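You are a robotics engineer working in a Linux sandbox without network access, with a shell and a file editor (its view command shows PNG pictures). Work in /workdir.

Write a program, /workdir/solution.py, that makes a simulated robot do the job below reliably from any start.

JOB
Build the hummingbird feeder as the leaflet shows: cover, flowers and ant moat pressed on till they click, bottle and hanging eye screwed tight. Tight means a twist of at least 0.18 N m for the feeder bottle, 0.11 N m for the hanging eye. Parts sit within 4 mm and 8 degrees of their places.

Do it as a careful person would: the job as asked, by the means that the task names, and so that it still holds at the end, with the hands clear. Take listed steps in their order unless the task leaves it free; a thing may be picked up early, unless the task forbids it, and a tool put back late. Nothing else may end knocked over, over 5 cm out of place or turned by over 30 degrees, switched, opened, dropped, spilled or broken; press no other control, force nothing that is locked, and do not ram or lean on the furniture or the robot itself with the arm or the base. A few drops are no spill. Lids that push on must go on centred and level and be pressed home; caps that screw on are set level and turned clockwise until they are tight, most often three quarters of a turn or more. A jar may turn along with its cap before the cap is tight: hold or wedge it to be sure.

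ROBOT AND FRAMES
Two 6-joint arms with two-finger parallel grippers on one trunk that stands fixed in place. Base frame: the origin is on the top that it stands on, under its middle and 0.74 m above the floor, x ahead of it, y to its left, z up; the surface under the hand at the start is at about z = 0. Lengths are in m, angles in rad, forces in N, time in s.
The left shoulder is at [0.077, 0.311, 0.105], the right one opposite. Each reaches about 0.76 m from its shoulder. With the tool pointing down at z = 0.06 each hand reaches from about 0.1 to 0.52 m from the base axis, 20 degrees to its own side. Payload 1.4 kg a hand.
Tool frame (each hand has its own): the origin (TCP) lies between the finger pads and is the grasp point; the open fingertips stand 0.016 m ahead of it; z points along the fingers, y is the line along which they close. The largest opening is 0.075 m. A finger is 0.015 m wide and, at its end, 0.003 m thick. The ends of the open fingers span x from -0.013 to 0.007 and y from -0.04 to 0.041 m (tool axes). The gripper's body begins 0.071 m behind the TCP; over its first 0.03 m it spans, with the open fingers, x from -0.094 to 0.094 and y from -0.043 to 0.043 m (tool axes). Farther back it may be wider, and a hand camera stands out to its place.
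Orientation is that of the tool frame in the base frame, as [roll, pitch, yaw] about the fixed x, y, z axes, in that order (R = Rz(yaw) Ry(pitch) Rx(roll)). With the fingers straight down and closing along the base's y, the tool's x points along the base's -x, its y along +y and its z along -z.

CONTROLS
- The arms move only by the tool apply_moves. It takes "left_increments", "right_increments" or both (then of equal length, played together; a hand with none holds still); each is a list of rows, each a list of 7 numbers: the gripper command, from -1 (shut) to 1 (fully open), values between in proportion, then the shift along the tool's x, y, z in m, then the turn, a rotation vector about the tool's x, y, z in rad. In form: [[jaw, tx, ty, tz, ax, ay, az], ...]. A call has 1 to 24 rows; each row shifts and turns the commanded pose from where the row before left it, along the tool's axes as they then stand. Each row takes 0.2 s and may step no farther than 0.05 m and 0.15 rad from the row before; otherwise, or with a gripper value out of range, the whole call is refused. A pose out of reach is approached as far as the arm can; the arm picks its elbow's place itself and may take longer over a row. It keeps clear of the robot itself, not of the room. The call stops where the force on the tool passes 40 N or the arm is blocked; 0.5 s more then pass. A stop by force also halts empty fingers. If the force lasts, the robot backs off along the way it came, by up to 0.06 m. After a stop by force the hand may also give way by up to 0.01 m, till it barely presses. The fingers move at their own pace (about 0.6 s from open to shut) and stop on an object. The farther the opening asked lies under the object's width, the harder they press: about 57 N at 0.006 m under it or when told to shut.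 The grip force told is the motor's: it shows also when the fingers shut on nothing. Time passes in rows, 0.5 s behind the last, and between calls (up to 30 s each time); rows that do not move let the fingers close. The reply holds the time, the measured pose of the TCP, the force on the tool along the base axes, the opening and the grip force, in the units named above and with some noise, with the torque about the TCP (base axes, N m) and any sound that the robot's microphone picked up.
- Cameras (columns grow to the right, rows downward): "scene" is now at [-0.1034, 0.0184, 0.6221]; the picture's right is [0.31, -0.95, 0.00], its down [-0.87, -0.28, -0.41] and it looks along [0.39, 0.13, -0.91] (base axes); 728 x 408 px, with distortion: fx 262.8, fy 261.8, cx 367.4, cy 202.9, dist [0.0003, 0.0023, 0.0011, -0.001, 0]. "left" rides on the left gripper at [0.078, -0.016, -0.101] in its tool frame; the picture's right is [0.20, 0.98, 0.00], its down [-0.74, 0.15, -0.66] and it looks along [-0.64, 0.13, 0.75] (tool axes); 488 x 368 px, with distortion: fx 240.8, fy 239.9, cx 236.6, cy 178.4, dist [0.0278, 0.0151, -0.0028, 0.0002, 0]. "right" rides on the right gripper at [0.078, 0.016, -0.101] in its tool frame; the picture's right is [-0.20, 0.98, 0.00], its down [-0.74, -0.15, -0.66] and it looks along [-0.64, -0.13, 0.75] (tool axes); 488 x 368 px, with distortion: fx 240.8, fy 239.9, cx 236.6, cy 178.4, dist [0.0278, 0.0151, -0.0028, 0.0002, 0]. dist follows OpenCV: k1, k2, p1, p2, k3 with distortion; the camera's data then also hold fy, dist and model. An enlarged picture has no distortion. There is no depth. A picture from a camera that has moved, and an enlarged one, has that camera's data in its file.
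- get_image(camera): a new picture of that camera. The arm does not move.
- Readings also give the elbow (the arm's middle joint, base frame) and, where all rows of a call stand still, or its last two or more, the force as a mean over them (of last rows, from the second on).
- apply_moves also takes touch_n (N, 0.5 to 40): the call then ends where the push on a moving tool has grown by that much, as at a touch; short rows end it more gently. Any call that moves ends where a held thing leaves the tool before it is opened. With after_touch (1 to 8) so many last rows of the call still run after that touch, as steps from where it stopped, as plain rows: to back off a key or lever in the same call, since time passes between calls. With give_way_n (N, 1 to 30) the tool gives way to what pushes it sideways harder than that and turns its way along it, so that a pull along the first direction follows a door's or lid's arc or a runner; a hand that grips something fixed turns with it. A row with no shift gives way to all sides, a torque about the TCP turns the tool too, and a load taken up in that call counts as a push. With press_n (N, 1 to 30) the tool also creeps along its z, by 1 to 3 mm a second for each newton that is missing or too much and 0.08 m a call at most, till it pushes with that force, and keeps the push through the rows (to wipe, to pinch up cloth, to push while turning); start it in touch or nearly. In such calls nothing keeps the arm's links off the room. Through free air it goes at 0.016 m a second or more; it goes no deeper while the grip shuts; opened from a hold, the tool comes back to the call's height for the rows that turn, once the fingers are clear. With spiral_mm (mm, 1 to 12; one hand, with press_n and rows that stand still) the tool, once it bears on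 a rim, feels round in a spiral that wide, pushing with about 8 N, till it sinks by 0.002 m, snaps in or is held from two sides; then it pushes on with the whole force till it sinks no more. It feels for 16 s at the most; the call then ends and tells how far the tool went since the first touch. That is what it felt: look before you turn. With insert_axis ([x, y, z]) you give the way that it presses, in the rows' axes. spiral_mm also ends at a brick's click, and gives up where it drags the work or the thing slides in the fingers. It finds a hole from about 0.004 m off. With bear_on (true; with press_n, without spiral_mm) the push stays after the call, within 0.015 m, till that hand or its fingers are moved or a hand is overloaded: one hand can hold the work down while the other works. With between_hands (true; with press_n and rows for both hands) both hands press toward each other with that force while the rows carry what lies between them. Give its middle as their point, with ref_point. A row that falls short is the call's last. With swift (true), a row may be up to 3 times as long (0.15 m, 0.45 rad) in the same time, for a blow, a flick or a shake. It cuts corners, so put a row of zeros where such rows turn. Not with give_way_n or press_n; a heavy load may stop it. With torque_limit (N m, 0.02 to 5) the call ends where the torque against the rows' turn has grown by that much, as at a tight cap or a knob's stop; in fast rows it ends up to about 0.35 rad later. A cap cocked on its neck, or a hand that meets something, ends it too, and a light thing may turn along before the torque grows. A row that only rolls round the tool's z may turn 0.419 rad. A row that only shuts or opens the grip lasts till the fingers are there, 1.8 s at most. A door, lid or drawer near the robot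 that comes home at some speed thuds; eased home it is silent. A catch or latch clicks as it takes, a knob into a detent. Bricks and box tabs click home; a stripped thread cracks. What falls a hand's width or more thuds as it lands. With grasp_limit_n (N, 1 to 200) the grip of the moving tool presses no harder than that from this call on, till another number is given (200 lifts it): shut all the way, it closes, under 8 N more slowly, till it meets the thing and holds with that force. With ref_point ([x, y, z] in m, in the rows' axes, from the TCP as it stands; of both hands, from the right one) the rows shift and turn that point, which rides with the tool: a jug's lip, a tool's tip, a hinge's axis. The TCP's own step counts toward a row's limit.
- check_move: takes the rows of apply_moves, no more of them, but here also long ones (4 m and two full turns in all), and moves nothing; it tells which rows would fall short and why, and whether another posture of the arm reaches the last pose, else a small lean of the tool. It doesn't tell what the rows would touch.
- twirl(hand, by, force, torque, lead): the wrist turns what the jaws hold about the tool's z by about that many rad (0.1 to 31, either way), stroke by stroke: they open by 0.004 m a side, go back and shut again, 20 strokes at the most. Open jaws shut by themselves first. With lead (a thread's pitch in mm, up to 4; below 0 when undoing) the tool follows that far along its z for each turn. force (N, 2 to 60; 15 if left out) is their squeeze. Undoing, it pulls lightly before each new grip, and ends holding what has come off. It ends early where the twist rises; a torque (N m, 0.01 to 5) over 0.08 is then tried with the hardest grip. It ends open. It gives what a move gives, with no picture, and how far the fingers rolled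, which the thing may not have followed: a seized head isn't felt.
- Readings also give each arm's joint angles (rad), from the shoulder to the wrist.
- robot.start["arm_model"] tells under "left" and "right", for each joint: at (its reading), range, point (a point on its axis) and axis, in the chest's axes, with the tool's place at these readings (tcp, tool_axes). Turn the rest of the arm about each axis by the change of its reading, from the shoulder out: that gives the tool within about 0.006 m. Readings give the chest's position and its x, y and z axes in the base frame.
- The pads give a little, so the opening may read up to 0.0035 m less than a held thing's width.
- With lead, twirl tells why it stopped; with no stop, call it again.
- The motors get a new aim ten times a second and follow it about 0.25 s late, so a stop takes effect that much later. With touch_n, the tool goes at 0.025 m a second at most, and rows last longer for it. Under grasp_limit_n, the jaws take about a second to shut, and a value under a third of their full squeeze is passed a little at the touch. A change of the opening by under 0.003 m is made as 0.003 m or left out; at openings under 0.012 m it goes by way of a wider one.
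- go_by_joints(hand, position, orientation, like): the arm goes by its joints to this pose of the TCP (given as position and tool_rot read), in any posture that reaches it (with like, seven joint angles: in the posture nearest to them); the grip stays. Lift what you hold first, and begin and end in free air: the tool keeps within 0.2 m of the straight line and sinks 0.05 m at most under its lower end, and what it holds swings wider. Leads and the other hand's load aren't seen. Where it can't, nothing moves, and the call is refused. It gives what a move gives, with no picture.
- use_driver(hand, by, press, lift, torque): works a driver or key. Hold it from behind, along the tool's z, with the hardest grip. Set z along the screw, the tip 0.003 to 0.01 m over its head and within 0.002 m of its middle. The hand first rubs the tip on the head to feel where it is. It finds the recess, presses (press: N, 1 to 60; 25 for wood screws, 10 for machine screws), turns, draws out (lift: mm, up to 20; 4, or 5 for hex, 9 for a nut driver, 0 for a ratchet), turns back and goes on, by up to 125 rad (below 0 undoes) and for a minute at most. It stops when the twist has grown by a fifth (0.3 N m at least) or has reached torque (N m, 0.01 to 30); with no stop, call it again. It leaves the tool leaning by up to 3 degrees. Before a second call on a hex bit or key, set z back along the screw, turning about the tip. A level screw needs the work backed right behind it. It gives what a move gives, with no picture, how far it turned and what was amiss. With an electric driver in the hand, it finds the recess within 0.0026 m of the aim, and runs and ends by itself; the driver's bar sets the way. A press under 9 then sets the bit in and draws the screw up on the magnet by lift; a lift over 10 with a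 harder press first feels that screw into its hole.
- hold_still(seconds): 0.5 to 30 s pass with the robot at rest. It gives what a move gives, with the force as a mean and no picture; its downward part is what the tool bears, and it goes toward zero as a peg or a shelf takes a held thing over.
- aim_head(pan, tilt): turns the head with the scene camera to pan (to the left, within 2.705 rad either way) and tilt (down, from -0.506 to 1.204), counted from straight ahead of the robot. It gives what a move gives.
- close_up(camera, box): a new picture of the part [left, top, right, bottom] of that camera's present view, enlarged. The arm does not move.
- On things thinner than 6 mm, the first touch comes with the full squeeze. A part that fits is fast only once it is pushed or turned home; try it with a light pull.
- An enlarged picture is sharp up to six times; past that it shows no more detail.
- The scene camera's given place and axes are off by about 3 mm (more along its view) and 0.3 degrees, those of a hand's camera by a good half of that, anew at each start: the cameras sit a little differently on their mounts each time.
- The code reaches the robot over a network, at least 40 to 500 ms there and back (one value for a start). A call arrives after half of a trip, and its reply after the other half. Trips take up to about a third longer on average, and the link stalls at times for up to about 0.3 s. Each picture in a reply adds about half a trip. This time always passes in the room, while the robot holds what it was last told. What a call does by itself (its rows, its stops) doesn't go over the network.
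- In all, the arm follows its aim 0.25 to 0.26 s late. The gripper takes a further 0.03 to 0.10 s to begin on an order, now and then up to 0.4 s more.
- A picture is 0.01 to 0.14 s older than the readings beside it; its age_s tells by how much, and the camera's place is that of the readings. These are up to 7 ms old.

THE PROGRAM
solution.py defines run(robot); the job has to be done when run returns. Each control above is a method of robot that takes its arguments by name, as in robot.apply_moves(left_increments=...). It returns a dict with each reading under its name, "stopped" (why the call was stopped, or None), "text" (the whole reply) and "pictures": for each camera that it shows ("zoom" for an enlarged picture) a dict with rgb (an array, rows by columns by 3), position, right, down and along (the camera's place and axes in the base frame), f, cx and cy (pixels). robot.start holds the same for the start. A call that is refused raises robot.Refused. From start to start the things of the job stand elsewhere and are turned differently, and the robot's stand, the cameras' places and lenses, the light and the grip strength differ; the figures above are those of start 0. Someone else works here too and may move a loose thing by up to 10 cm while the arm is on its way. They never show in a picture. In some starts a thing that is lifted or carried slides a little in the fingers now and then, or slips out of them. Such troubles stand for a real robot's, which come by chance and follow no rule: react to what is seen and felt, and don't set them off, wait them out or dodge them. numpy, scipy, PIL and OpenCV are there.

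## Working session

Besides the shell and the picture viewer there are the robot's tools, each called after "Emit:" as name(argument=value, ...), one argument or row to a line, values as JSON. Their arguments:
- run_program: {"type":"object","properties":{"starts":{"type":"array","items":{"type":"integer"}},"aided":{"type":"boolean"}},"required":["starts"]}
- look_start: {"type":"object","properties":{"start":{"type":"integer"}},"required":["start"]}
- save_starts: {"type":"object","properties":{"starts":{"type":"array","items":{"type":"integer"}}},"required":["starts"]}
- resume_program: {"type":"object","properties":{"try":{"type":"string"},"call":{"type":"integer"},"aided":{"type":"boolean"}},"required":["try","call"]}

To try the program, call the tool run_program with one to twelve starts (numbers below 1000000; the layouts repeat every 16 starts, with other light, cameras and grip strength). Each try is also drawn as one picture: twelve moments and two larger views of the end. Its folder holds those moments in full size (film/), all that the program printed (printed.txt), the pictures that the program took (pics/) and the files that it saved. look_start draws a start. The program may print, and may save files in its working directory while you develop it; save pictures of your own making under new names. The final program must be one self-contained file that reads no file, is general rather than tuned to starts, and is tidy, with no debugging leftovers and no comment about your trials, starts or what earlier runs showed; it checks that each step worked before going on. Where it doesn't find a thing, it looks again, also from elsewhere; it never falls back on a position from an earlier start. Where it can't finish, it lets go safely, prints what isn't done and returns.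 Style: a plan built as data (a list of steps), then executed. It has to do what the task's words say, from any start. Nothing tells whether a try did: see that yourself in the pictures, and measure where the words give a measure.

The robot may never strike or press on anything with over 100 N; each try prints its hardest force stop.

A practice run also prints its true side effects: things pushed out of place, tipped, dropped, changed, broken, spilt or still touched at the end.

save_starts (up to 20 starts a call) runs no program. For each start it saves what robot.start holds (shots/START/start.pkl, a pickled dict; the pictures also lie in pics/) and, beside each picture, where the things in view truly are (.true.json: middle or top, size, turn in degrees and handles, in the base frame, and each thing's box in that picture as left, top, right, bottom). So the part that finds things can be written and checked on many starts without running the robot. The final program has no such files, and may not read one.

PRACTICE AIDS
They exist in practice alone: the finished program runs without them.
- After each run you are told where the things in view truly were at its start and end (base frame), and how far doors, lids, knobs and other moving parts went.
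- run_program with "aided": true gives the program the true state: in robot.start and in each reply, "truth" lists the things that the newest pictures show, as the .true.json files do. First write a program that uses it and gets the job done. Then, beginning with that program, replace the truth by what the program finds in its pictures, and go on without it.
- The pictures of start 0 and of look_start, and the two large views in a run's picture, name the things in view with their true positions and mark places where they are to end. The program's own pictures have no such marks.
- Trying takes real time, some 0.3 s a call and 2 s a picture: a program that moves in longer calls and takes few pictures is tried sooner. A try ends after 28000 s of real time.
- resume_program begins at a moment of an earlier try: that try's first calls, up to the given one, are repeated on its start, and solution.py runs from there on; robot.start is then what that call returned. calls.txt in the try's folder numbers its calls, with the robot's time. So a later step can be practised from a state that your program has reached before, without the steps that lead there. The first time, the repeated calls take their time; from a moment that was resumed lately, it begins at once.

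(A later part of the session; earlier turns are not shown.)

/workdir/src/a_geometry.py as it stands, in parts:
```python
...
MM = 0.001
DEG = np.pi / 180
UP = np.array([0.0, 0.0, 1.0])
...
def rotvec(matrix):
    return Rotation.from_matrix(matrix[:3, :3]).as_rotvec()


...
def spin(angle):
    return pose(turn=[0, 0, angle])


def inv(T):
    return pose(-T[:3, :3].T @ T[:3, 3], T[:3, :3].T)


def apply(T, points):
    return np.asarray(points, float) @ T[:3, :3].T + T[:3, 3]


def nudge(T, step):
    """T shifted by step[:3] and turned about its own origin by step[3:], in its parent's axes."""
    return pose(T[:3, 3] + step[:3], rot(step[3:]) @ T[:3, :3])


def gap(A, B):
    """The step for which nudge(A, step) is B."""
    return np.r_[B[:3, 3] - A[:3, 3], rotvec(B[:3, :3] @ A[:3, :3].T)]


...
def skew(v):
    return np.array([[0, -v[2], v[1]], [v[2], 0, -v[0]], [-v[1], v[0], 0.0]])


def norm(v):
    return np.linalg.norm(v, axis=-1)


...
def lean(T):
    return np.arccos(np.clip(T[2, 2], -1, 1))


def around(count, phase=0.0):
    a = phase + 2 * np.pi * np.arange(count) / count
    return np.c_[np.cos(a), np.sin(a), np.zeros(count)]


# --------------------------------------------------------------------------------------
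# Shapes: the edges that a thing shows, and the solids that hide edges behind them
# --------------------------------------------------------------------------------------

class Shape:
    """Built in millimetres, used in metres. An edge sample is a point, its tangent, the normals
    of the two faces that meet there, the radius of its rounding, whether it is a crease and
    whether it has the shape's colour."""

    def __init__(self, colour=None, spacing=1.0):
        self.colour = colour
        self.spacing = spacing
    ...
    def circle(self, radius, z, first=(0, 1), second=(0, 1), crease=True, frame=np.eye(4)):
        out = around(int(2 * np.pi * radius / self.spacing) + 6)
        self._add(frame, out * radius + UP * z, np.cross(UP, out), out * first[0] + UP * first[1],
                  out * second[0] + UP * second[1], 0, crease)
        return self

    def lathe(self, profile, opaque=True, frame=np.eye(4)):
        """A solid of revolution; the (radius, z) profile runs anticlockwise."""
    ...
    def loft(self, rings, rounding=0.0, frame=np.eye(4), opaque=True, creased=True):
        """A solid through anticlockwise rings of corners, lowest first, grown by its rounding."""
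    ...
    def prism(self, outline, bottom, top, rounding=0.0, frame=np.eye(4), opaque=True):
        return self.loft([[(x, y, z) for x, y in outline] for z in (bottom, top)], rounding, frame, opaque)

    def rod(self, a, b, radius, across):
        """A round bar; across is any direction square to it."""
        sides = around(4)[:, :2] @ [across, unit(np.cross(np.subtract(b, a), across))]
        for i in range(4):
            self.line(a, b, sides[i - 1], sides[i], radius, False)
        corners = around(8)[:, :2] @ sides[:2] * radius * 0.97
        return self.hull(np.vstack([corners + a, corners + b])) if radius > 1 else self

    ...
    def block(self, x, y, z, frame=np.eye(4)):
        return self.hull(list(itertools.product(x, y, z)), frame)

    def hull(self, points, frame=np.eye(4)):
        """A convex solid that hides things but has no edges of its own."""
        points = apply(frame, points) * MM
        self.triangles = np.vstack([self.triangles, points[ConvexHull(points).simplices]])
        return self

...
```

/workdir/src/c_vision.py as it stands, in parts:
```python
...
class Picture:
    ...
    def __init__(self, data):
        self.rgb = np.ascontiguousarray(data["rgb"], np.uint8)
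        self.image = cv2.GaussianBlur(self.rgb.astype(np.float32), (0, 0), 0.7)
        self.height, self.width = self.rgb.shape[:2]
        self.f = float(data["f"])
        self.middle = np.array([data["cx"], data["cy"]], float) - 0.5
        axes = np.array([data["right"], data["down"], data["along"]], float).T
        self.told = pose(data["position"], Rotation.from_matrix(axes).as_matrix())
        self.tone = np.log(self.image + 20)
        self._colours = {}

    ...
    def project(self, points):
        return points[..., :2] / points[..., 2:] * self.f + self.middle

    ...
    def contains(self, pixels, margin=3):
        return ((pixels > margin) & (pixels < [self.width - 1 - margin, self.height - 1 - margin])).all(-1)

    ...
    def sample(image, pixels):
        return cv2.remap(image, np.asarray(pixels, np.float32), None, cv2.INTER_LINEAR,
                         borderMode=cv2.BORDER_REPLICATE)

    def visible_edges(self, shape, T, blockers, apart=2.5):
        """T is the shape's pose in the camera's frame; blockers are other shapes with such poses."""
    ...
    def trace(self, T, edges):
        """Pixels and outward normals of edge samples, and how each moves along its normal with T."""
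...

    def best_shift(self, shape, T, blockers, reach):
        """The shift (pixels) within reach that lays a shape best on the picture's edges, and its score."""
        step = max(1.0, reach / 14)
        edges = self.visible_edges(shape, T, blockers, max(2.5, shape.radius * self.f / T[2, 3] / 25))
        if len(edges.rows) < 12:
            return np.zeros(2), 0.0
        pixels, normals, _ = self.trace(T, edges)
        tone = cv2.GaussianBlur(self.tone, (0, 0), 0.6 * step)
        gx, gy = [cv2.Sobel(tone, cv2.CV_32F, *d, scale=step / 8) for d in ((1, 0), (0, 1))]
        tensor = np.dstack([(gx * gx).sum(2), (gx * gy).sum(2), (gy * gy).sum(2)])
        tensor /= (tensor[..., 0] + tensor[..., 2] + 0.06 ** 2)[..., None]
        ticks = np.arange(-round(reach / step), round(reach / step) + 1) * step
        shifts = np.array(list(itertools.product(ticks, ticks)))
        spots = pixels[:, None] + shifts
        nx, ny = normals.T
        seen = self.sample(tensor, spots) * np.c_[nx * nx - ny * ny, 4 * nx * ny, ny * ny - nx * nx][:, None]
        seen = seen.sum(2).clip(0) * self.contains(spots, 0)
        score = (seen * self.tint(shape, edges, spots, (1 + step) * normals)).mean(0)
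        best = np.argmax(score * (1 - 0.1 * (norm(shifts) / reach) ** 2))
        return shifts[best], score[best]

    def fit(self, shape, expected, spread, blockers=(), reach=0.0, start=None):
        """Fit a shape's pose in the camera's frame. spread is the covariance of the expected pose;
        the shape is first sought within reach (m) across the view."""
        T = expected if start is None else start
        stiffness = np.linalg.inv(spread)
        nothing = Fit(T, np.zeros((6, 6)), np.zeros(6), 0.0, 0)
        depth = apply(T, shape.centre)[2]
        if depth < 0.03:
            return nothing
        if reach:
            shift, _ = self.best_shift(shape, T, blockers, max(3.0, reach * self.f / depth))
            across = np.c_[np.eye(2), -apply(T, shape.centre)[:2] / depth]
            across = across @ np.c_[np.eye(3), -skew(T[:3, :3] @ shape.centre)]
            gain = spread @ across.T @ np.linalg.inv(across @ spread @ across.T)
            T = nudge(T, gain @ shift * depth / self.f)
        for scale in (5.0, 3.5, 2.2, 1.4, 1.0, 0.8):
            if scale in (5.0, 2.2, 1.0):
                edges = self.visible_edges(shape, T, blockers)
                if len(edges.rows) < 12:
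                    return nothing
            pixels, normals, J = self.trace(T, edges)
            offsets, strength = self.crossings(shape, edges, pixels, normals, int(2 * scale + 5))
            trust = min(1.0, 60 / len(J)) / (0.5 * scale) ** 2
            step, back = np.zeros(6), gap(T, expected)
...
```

```bash
cd /workdir && cat > src/b_parts.py <<'E'
from a_geometry import *  # BUILD


# --------------------------------------------------------------------------------------
# The feeder's parts and the gripper (millimetres; a part's origin is under its middle)
# --------------------------------------------------------------------------------------

FINGERTIP = 16 * MM
WIDEST = 75 * MM
DOWN = pose(turn=np.diag([-1.0, 1.0, -1.0]))
FINGER_SECTIONS = [(-60, -66, 7.6, 3.5, 28), (-41.3, -53, 7.3, 2.2, 19.2),  # z, x from, to, y from, to
                   (-12.1, -29, 6.6, 0.4, 7.4), (16, -5.95, 5.95, 0, 2.6)]


def gripper_shape(opening):
    shape = Shape()
    for side in (1, -1):
        rings = []
        for z, x0, x1, inner, outer in FINGER_SECTIONS:
            y0, y1 = sorted(side * (opening / MM / 2 + y) for y in (inner, outer))
            rings.append([(x0, y0, z), (x1, y0, z), (x1, y1, z), (x0, y1, z)])
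        shape.loft(rings, creased=False)
    shape.box((-95, 10), (-60, 60), (-110, -63))
    shape.edges = shape.edges[shape.edges[:, 2] > -38 * MM]
    return shape


def dish_shape():
    shape = Shape("red", 1.2).lathe([(0, 0.9), (58, 0.9), (58, 28), (55.8, 28), (55, 27.2), (55, 4),
                                     (8.95, 4), (8.95, 16), (6.95, 18), (0, 18)])
    half = np.array([(55, -12.4), (69.8, -12.4), (69.8, -3.4), (66.2, -3.4), (66.2, -7.4), (59.2, -7.4)])
    for frame in (spin(k * np.pi / 2) for k in range(4)):
        shape.box((55, 78), (-12.35, 12.35), (0, 11.75), frame=frame)
        shape.prism(np.vstack([half, half[::-1] * [1, -1]]), 11.75, 24.85, frame=frame, opaque=False)
        for side in (np.array([1, 1]), np.array([-1, -1])):
            shape.block((55, 69.8), side * (7.4, 12.4), (0, 24.85), frame)
            shape.block((66.2, 69.8), side * (3.4, 12.4), (0, 24.85), frame)
            shape.block((57, 79), side * (12, 28), (-1, 8), frame)
    return shape


def valve_shape():
    return Shape(None, 0.8).lathe([(9.35, 0), (27, 0), (27, 3.9), (14, 3.9), (14, 18), (10.1, 18), (9.35, 17.2)])


def perch_shape():
    shape = Shape("green", 0.7).box((12.5, 19.3), (-22, 22), (0, 9.8), 1.7)
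    return shape.box((-17, 15), (-2.7, 2.7), (0, 9.7), 0.1).box((-19.5, -13.7), (-6.95, 6.95), (0, 9.8), 0.6)


def cover_shape():
    shape = Shape("red").lathe([(9, 7), (51, 7), (51, 0), (54.5, 0), (54.5, 7), (66.5, 7), (66.5, 10), (21, 10),
                                (21, 28), (16.2, 28), (15.2, 27), (15.2, 10.7), (9, 10.7)])
    for port in around(4, np.pi / 4) * 42:
        shape.circle(5.1, 10, frame=pose(port))
    return shape


def flower_shape():
    petals = around(48)[:, :2] * (12.4 + 1.6 * around(8)[np.arange(48) % 8, :1])
    shape = Shape("yellow", 0.7).lathe([(0, 0), (4.7, 0), (4.7, 8.5), (7.5, 8.5), (7.5, 17), (0, 17)])
    shape.prism(petals, 17, 19, opaque=False)
    for k in range(0, 24, 8):
        shape.hull([(*petals[k + i], z) for i in (-4, -2, 0, 2, 4, 20, 22, 24, 26, 28) for z in (17, 19)])
    return shape


def ring_shape():
    return Shape("black", 0.6).lathe([(9, 0), (14.5, 0), (14.5, 4), (9, 4)])


def bottle_shape():
    shape = Shape().lathe([(0, 0), (14.8, 0), (14.8, 21.3), (0, 21.3)]).lathe([(0, 98.6), (6, 98.6), (6, 109), (0, 109)])
    shape.loft([around(72) * 28 + UP * z for z in (40, 86)], opaque=False, creased=False)
    shape.edges = shape.edges[(shape.edges[:, 5] > 0.5) | (norm(shape.edges[:, :2]) < 20 * MM)]
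    shape.colour = "red"
    for z in (48.4, 64.6, 80.9):
        mark = around(60) * 28.5 + UP * z
        for a, b in zip(mark, np.roll(mark, -1, 0)):
            shape.rod(a, b, 0.5, UP)
    return shape


def moat_shape():
    return Shape("green", 0.8).lathe([(6, 0), (12.5, 0), (12.5, 14), (25, 14), (25, 33), (22, 33), (22, 16), (9, 16),
                                      (9, 33.5), (4.3, 33.5), (4.3, 20), (0, 20), (0, 12), (6, 12)])


def eye_shape():
    shape = Shape(None, 0.7).lathe([(0, 0), (4, 0), (4, 10), (8, 10), (8, 14.1), (0, 14.1)])
    loop = around(12)[:, [0, 2, 1]] * 13.3 + UP * 28.5
    for a, b in zip(loop, np.roll(loop, -1, 0)):
        shape.rod(a, b, 2.85, np.array([0.0, 1.0, 0.0]))
    return shape


@dataclass
class Grip:
    """A way to hold a part: the middle of the contact, the width there, how far the fingertips
    reach past it, the lowest that they may go, and the hand's headings in the part's frame."""
    middle: tuple
    width: float
    depth: float
    lowest: float
    headings: tuple = (0.0,)
    for_fitting: bool = True

    def hand(self, turn, slant):
        """The hand's pose in the part's frame; a slant points the fingers away from the camera."""
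        dip = self.middle[2] - self.depth * np.cos(slant) - 6 * abs(np.sin(slant))
        middle = (np.array(self.middle) + UP * max(0.0, self.lowest - dip)) * MM
        return pose(middle) @ spin(turn) @ DOWN @ pose(turn=[0, -slant, 0]) @ pose(UP * (self.depth * MM - FINGERTIP))


@dataclass
class Kind:
    """folds: its rotational symmetry (0 for round). rest: its height where it is laid out.
    bulk: upright cylinders (x, y, radius, top) that enclose it. entry: how far it sinks from
    first meeting its seat. squeeze: the grip force for it, in newtons."""
    name: str
    count: int
    shape: Shape
    folds: int
    rest: float
    bulk: list
    grips: list = field(default_factory=list)
    entry: float = 0.0
    squeeze: float = 200.0

    def turns(self):
        """The turns about its axis that leave it looking the same."""
        count = self.folds or 24
        return np.arange(count) * 2 * np.pi / count


KINDS = {kind.name: kind for kind in [
    Kind("dish", 1, dish_shape(), 4, 6, [(0, 0, 58, 28)] + [(x, y, 16, 25) for x, y, _ in around(4) * 58]),
    Kind("cover", 1, cover_shape(), 4, 0, [(0, 0, 66.5, 10), (0, 0, 21, 28)],
         [Grip((0, 0, 21), 42, 8, 12.5, tuple(np.arange(6) * np.pi / 12))], entry=7),
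    Kind("moat", 1, moat_shape(), 0, 0, [(0, 0, 25, 33)], [Grip((0, 0, 24), 50, 9, 12)], entry=10),
    Kind("valve", 1, valve_shape(), 0, 0, [(0, 0, 27, 4), (0, 0, 14, 18)], [Grip((0, 0, 13), 28, 7, 6)], entry=14),
    Kind("bottle", 1, bottle_shape(), 0, 4, [(0, 0, 28.5, 98), (0, 0, 6, 109)], [Grip((0, 0, 68), 56, 12, 45)], entry=13),
    Kind("perch", 4, perch_shape(), 1, 0, [(-16, 0, 8, 10), (0, 0, 9, 10), (15, -12, 11, 10), (15, 12, 11, 10)],
         [Grip((15.9, 11, 5), 6.8, 4, 1, (np.pi / 2,)), Grip((15.9, -11, 5), 6.8, 4, 1, (-np.pi / 2,)),
          Grip((3, 0, 5), 5.4, 4, 1, (np.pi,), False), Grip((-4, 0, 5), 5.4, 4, 1, (0.0,), False)], entry=13),
    Kind("flower", 4, flower_shape(), 6, 6, [(0, 0, 14, 19)], [Grip((0, 0, 18), 24, 5, 11)], entry=8.5),
    Kind("ring", 1, ring_shape(), 0, 21, [(0, 0, 14.5, 4)], [Grip((0, 0, 3), 29, 2, 1)], entry=17, squeeze=5),
    Kind("eye", 1, eye_shape(), 2, 4, [(0, 0, 16.5, 45)], [Grip((0, 0, 32), 5.7, 12, 15)], entry=10),
]}
E
cat > src/d_belief.py <<'E'
from b_parts import *  # BUILD
from c_vision import *  # BUILD


# --------------------------------------------------------------------------------------
# What is believed: one Kalman filter over the errors of arms and cameras and the parts' poses
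# --------------------------------------------------------------------------------------

def deviations(across, up, tilt, turn):
    """Standard deviations of a pose, given in millimetres and degrees."""
    return np.array([across * MM, across * MM, up * MM, tilt * DEG, tilt * DEG, turn * DEG])


def twists(origin, axes):
    """Maps a small shift and turn about origin, in the given axes, to a twist about the base's origin."""
    return np.block([[axes, skew(origin) @ axes], [np.zeros((3, 3)), axes]])


class Belief:
    def __init__(self):
        self.mean = np.zeros(0)
        self.covariance = np.zeros((0, 0))

    def add(self, spread):
        slot = slice(len(self.mean), len(self.mean) + len(spread))
        self.mean = np.pad(self.mean, (0, len(spread)))
        self.covariance = np.pad(self.covariance, (0, len(spread)))
        self.fade(slot, 0.0, spread)
        return slot

    def fade(self, slot, kept, spread):
        """Let some quantities drift back toward zero with the given spread; kept 0 forgets them."""
        self.mean[slot] *= kept
        self.covariance[slot] *= kept
        self.covariance[:, slot] *= kept
        self.covariance[slot, slot] += np.diag(np.square(spread)) * (1 - kept ** 2)

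    def state(self):
        return self.mean.copy(), self.covariance.copy()

    def restore(self, state):
        self.mean, self.covariance = (v.copy() for v in state)


class Frame:
    """An uncertain pose that rides on a parent frame, or on the base if the parent is None."""

    def __init__(self, belief, parent, nominal, spread):
        self.belief, self.parent, self.nominal = belief, parent, nominal
        self.slot = belief.add(spread)

    @property
    def local(self):
        return nudge(self.nominal, self.belief.mean[self.slot])

    @property
    def carrier(self):
        return self.parent.pose if self.parent else np.eye(4)

    @property
    def pose(self):
        return self.carrier @ self.local

    def motion(self):
        """The frame's twist for a change in each believed quantity."""
        M = self.parent.motion() if self.parent else np.zeros((6, len(self.belief.mean)))
        M[:, self.slot] += twists(self.pose[:3, 3], self.carrier[:3, :3])
        return M

    def seen_from(self, other):
        """Its pose in another frame, and how that changes with each believed quantity."""
        mine = self.pose
        base, moved = (other.pose, other.motion()) if other else (np.eye(4), 0)
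        return inv(base) @ mine, np.linalg.solve(twists(mine[:3, 3], base[:3, :3]), self.motion() - moved)

    def spread_from(self, other):
        H = self.seen_from(other)[1]
        return H @ self.belief.covariance @ H.T

    def place(self, parent, local, spread):
        self.parent, self.nominal = parent, local
        self.belief.fade(self.slot, 0.0, spread)

    def loosen(self, spread):
        self.belief.covariance[self.slot, self.slot] += np.diag(np.square(spread))

    def attach(self, parent):
        """Ride on another frame from now on."""
        self.nominal, H = self.seen_from(parent)
        self.parent = parent
        self.belief.mean[self.slot] = 0
        self.belief.covariance[self.slot] = H @ self.belief.covariance
        self.belief.covariance[:, self.slot] = self.belief.covariance @ H.T

    def observe(self, camera, fit, noise):
        """Take in a fit of this frame's pose in a camera; returns how surprising it was."""
        belief, before = self.belief, self.belief.mean
        for _ in range(3):
            T, H = self.seen_from(camera)
            shared = belief.covariance @ H.T
            spread = H @ shared + noise
            blend = np.linalg.inv(np.eye(6) + fit.information @ spread)
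            force = blend @ (fit.information @ (gap(T, fit.pose) + H @ (belief.mean - before)) + fit.pull)
            belief.mean = before + shared @ force
        left = belief.covariance - shared @ blend @ fit.information @ shared.T
        belief.covariance = (left + left.T) / 2
        return force @ spread @ force


class Thing(Frame):
    """A part. It is loose while it rides on the base, and else held or fitted."""

    def __init__(self, belief, kind):
        super().__init__(belief, None, np.eye(4), np.ones(6))
        self.name = kind.name
        self.found = False
        self.fitted = False

    @property
    def kind(self):
        return KINDS[self.name]

    @property
    def centre(self):
        return apply(self.pose, self.kind.shape.centre)

    def bulk(self, T=None):
        """Upright cylinders (x, y, radius, top) around it, in the base frame."""
        T = self.pose if T is None else T
        if lean(T) > 10 * DEG:
            points = apply(T, self.kind.shape.edges[::7, :3])
            middle = apply(T, self.kind.shape.centre)[:2]
            return np.array([[*middle, norm(points[:, :2] - middle).max(), points[:, 2].max()]])
        bulk = np.array(self.kind.bulk) * MM
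        tops = apply(T, bulk[:, [0, 1, 3]])
        return np.c_[tops[:, :2], bulk[:, 2], tops[:, 2]]
E
cat > src/e_arm.py <<'E'
from d_belief import *  # BUILD


# --------------------------------------------------------------------------------------
# An arm: its kinematics, the errors of its readings, and moves that allow for joint friction
# --------------------------------------------------------------------------------------

LINKS = np.array([(0, 0, 0), (0.02, 0, 0.105), (0, 0, 0.264), (0, 0, 0.2523), (0, 0, 0.074), (0, 0, 0)])
JOINT_AXES = np.eye(3)[[2, 1, 1, 1, 0, 2]]
WRIST_TO_TCP = pose([0.044, 0, 0.1663])
JOINT_RANGES = np.array([(-2.55, 2.55), (-1.536, 2.059), (0.3, 2.814), (-1.296, 1.776), (-1.3, 1.3), (-2.059, 2.059)])
STIFFNESS = np.array([80.0, 80, 80, 10, 10, 10])
MASSES = [(1, 1.2, (0, 0, 0.132)), (2, 0.85, (0, 0, 0.126)), (3, 0.5, (0, 0, 0.044)), (5, 1.0, (0.004, 0, 0.056))]
SLIP_STEP = 0.006  # a joint sticks, so it cannot be moved by less than this (rad)


class Failure(Exception):
    """A part of the job did not work out."""


def link_frames(base, joints):
    """The frames of the six links and of the tool, for joint angles of any leading shape."""
    joints = np.asarray(joints, float)
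    frames, T = [], base
    for i, (shift, axis) in enumerate(zip(LINKS, JOINT_AXES)):
        K, angle = np.pad(skew(axis), (0, 1)), joints[..., i, None, None]
        T = T @ (pose(shift) + np.sin(angle) * K + (1 - np.cos(angle)) * (K @ K))
        frames.append(T)
    return np.stack(frames + [T @ WRIST_TO_TCP], -3)


def joint_motions(frames, point):
    """How a point on the tool shifts, and the tool turns, with each joint."""
    axes = np.einsum("jab,jb->ja", frames[:6, :3, :3], JOINT_AXES)
    return np.vstack([np.cross(axes, point - frames[:6, :3, 3]).T, axes.T])


def leeway(joints):
    """How far the joints are from the nearest end of their ranges."""
    return np.minimum(joints - JOINT_RANGES[:, 0], JOINT_RANGES[:, 1] - joints).min(-1)


def camera_pose(data):
    axes = np.array([data["right"], data["down"], data["along"]], float).T
    return pose(data["position"], Rotation.from_matrix(axes).as_matrix())


class Camera(Frame):
    def __init__(self, belief, parent, nominal, spread, name, data):
        super().__init__(belief, parent, nominal, spread)
        self.name, self.f = name, float(data["f"])
        self.middle = np.array([data["cx"], data["cy"]], float)
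        self.size = np.array(np.shape(data["rgb"])[1::-1], float)

    def pixels(self, points):
        seen = apply(inv(self.pose), points)
        return seen[..., :2] / np.maximum(seen[..., 2:], 0.01) * self.f + self.middle

    def box(self, points):
        """The smallest box of the picture's proportions that shows the points and is still sharp."""
        pixels = np.clip(self.pixels(points), 0, self.size)
        half = self.size / 2 * np.clip((np.ptp(pixels, axis=0) / self.size).max() * 1.04, 1 / 6, 1)
        middle = np.clip((pixels.min(0) + pixels.max(0)) / 2, half, self.size - half)
        return [int(round(v)) for v in (*(middle - half), *(middle + half))]


class Arm(Frame):
    """The arm's own frame is the end of its linkage. Joint angles are "read" as the motors tell
    them; a "posture" is the joint angles at which a perfect arm has its hand where this one truly is."""

    STRAY = deviations(0.6, 0.6, 0.17, 0.17)

    def __init__(self, belief, name, start):
        self.name = name
        self.base = pose([*np.add(start["arm_model"][name]["point"][0], start["chest position"])[:2], 0])
        self.reading = self.solve(self.read_pose(start))
        self.aim = self.reading.copy()
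        self.aim_doubt = np.full(6, 0.01 ** 2)
        self.friction = np.array([9.0, 20, 16, 13, 17, 16]) * MM
        self.opening = self.jaw = float(start[name + "_grip_width"])
        self.load = None
        self.errors = belief.add(np.r_[[0.03] * 6, 0, 0.002, 0.002, 0.003, 0.003, 0.003, [0.0015] * 6])
        super().__init__(belief, Frame(belief, None, self.base, deviations(2, 2, 0.7, 0.2)), None, self.STRAY)
        self.hand = Frame(belief, self, np.eye(4), deviations(3, 4, 0.7, 0.7))
        data = start["pictures"][name]
        mount = inv(self.read_pose(start)) @ camera_pose(data)
        self.camera = Camera(belief, self.hand, mount, deviations(2, 2.5, 0.2, 0.2), name, data)

    def read_pose(self, reply):
        return pose(reply[self.name + "_position"], Rotation.from_euler("xyz", reply[self.name + "_tool_rot"]).as_matrix())

    def take_reading(self, reply):
        reading = self.solve(self.read_pose(reply))
        self.belief.fade(self.slot, np.exp(-0.04 - norm(reading - self.reading) / 1.5), self.STRAY)
        self.reading, self.opening = reading, float(reply[self.name + "_grip_width"])
        self.force = np.array(reply.get(self.name + "_mean force", reply[self.name + "_ft_force"]), float)
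        self.moment = np.array(reply[self.name + "_moment"], float)

    def tool(self, joints):
        return link_frames(self.base, joints)[..., 6, :, :]

    def solve(self, T):
        """The joint angles for tool poses of any leading shape; out of reach they are out of range."""
        x, y, z = np.moveaxis((T @ inv(WRIST_TO_TCP))[..., :3, 3] - self.base[:3, 3], -1, 0)
        swing = np.arctan2(y, x)
        cos, sin = np.cos(swing)[..., None], np.sin(swing)[..., None]
        ahead, aside = cos * T[..., 0, :3] + sin * T[..., 1, :3], cos * T[..., 1, :3] - sin * T[..., 0, :3]
        pitch = np.arctan2(ahead[..., 2], T[..., 2, 2]) % (2 * np.pi)
        upper, fore, wrist = LINKS[2:5, 2]
        out, up = np.hypot(x, y) - LINKS[1, 0] - wrist * np.sin(pitch), z - LINKS[1, 2] - wrist * np.cos(pitch)
        elbow = np.arccos(np.clip((out ** 2 + up ** 2 - upper ** 2 - fore ** 2) / (2 * upper * fore), -1, 1))
        shoulder = np.arctan2(out, up) - np.arctan2(fore * np.sin(elbow), upper + fore * np.cos(elbow))
        return np.stack([swing, shoulder, elbow, pitch - shoulder - elbow, -np.arcsin(np.clip(aside[..., 2], -1, 1)),
                         np.arctan2(aside[..., 0], aside[..., 1])], -1)

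    def error_terms(self, reading):
        """Each joint is off by a constant, by a sag under gravity and by its backlash."""
        frames, weight = link_frames(self.base, reading), np.zeros(6)
        for link, mass, point in MASSES:
            weight[:link + 1] -= 9.81 * mass * joint_motions(frames, apply(frames[link], point))[2, :link + 1]
        return np.hstack([np.eye(6), np.diag(weight), -np.diag(self.taken_up(self.aim - self.reading))])

    def taken_up(self, lag):
        return np.tanh(2 * lag / self.friction)

    def true_joints(self, reading):
        return reading + self.error_terms(reading) @ self.belief.mean[self.errors]

    def local_at(self, reading):
        return nudge(link_frames(np.eye(4), self.true_joints(reading))[6], self.belief.mean[self.slot])

    @property
    def local(self):
        return self.local_at(self.reading)

    def jacobian(self, point):
        return joint_motions(link_frames(self.carrier, self.true_joints(self.reading)), point)

    def motion(self):
        M = super().motion()
        M[:, self.errors] = self.jacobian(np.zeros(3)) @ self.error_terms(self.reading)
        return M

    @property
    def posture(self):
        return self.solve(self.hand.pose)

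    def readings_for(self, postures):
        readings, offset = [], self.reading - self.posture
        for posture in postures:
            for _ in range(3):
                offset = offset + posture - self.solve(self.carrier @ self.local_at(posture + offset) @ self.hand.local)
            readings.append(posture + offset)
        return np.array(readings)

    def aims_along(self, readings):
        """Aims that lead each joint along a path by as much as its friction holds it back."""
        lag = np.clip(self.aim - self.reading, -0.6 * self.friction, 0.6 * self.friction)
        backlash, taken = self.belief.mean[self.errors][12:], self.taken_up(self.aim - self.reading)
        aims = []
        for before, after in zip([self.reading, *readings], readings):
            previous, lag = lag, np.clip(lag + 12 * (after - before), -self.friction, self.friction)
            if np.abs(lag - previous).max() > 0.012 and (not aims or np.abs(after - before).max() < 0.02):
                aims.append(before + 0.8 * lag)
            aims.append(after + lag + backlash * (self.taken_up(lag) - taken))
        return aims, lag

    def rows(self, aims):
        """Rows for apply_moves that take the commanded pose through the aims."""
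        rows, T = [], self.tool(self.aim)
        for aim in np.clip(aims, JOINT_RANGES[:, 0], JOINT_RANGES[:, 1]):
            whole = gap(T, self.tool(aim))
            count = int(max(norm(whole[:3]) / 0.044, norm(whole[3:]) / 0.135, np.abs(aim - self.aim).max() / 0.16)) + 1
            for following in self.tool(np.linspace(self.aim, aim, count + 1)[1:]):
                step, T = inv(T) @ following, following
                rows.append([float(v) for v in (np.clip(2 * self.jaw / WIDEST - 1, -1, 1), *step[:3, 3], *rotvec(step))])
            self.aim = aim
        return rows

    def learn(self, readings, lag):
        """After a move through free air, correct the friction and the idea of the commanded pose."""
        moved = (np.abs(lag) > 0.99 * self.friction) & ((readings[-1] - readings[-5:]) * np.sign(lag) > SLIP_STEP).any(0)
        self.aim_doubt += 0.0006 ** 2 + 0.004 ** 2 * norm(np.diff(readings, axis=0)).sum()
        short = (readings[-1] - self.reading) * moved
        gain = self.aim_doubt / (self.aim_doubt + 0.002 ** 2) * moved
        self.aim = self.aim - gain * short
        self.aim_doubt *= 1 - gain
        self.friction = self.friction + 0.12 * (1 - gain) * np.sign(lag) * np.clip(short, -0.006, 0.006)
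E
python3 - <<'E'
s=open('/workdir/src/c_vision.py').read()
old=s[s.index('    def best_shift(self'):s.index('    def fit(self')]
new='''    def edge_tensor(self, blur):
        """The direction of the picture's edges at each pixel, fading where they are faint."""
        blur = 1.4 ** round(np.log(max(blur, 1.0)) / np.log(1.4))
        if blur not in self._maps:
            tone = cv2.GaussianBlur(self.tone, (0, 0), 0.6 * blur)
            gx, gy = [cv2.Sobel(tone, cv2.CV_32F, *d, scale=blur / 8) for d in ((1, 0), (0, 1))]
            tensor = np.dstack([(gx * gx).sum(2), (gx * gy).sum(2), (gy * gy).sum(2)])
            self._maps[blur] = tensor / (tensor[..., 0] + tensor[..., 2] + 0.06 ** 2)[..., None]
        return self._maps[blur]

    def scores(self, shape, T, moves, step, blockers=()):
        """How well a shape lies on the picture's edges after each of some moves, a step (m) apart."""
        scale = self.f / max(apply(T, shape.centre)[2], 0.03)
        edges = self.visible_edges(shape, T, blockers, max(2.5, shape.radius * scale / 14))
        if len(edges.rows) < 10 or not len(moves):
            return np.zeros(len(moves))
        normals = self.trace(T, edges)[1]
        nx, ny = normals.T
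        spots = self.project((apply(T, edges.points)[:, None] + moves).astype(np.float32))
        seen = np.einsum("smk,sk->sm", self.sample(self.edge_tensor(step * scale), spots),
                         np.c_[nx * nx - ny * ny, 4 * nx * ny, ny * ny - nx * nx].astype(np.float32))
        tint = self.tint(shape, edges, spots, (1 + 0.8 * step * scale) * normals)
        return (seen.clip(0) * self.contains(spots, 0) * tint).mean(0)

    def seek(self, shape, T, spread, blockers, reach):
        """The best pose within reach (m) across the view, moved as its spread makes most likely."""
        centre = apply(T, shape.centre)
        step = max(centre[2] / self.f, reach / 14)
        moves = grid(reach, step)
        score = self.scores(shape, T, moves, step, blockers) * (1 - 0.1 * (norm(moves) / reach) ** 2)
        across = np.c_[np.eye(2), -centre[:2] / centre[2]] @ np.c_[np.eye(3), -skew(centre - T[:3, 3])]
        return nudge(T, spread @ across.T @ np.linalg.solve(across @ spread @ across.T, moves[score.argmax(), :2]))

'''
s=s.replace(old,new)
old=s[s.index('        depth = apply(T, shape.centre)[2]\n        if depth'):s.index('        for scale in (5.0')]
new='''        if apply(T, shape.centre)[2] < 0.03:
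            return nothing
        if reach:
            T = self.seek(shape, T, spread, blockers, reach)
'''
s=s.replace(old,new).replace('_colours','_maps')
s=s.replace('''        axes = np.array([data["right"], data["down"], data["along"]], float).T
        self.told = pose(data["position"], Rotation.from_matrix(axes).as_matrix())
''','')
open('/workdir/src/c_vision.py','w').write(s)
s=open('/workdir/src/a_geometry.py').read()
s=s.replace('''    return np.c_[np.cos(a), np.sin(a), np.zeros(count)]
''','''    return np.c_[np.cos(a), np.sin(a), np.zeros(count)]


def grid(reach, step):
    ticks = np.arange(-round(reach / step), round(reach / step) + 1) * step
    return np.array(list(itertools.product(ticks, ticks, [0.0])))


def line_to(A, B, step):
    """Poses along the straight way from A to B, at most a step (m) apart."""
    whole = gap(A, B)
    count = int(max(norm(whole[:3]), 0.2 * norm(whole[3:])) / step) + 1
    return np.array([nudge(A, whole * (k + 1) / count) for k in range(count)])
''')
open('/workdir/src/a_geometry.py','w').write(s)
E
```

```text
(no output)
```

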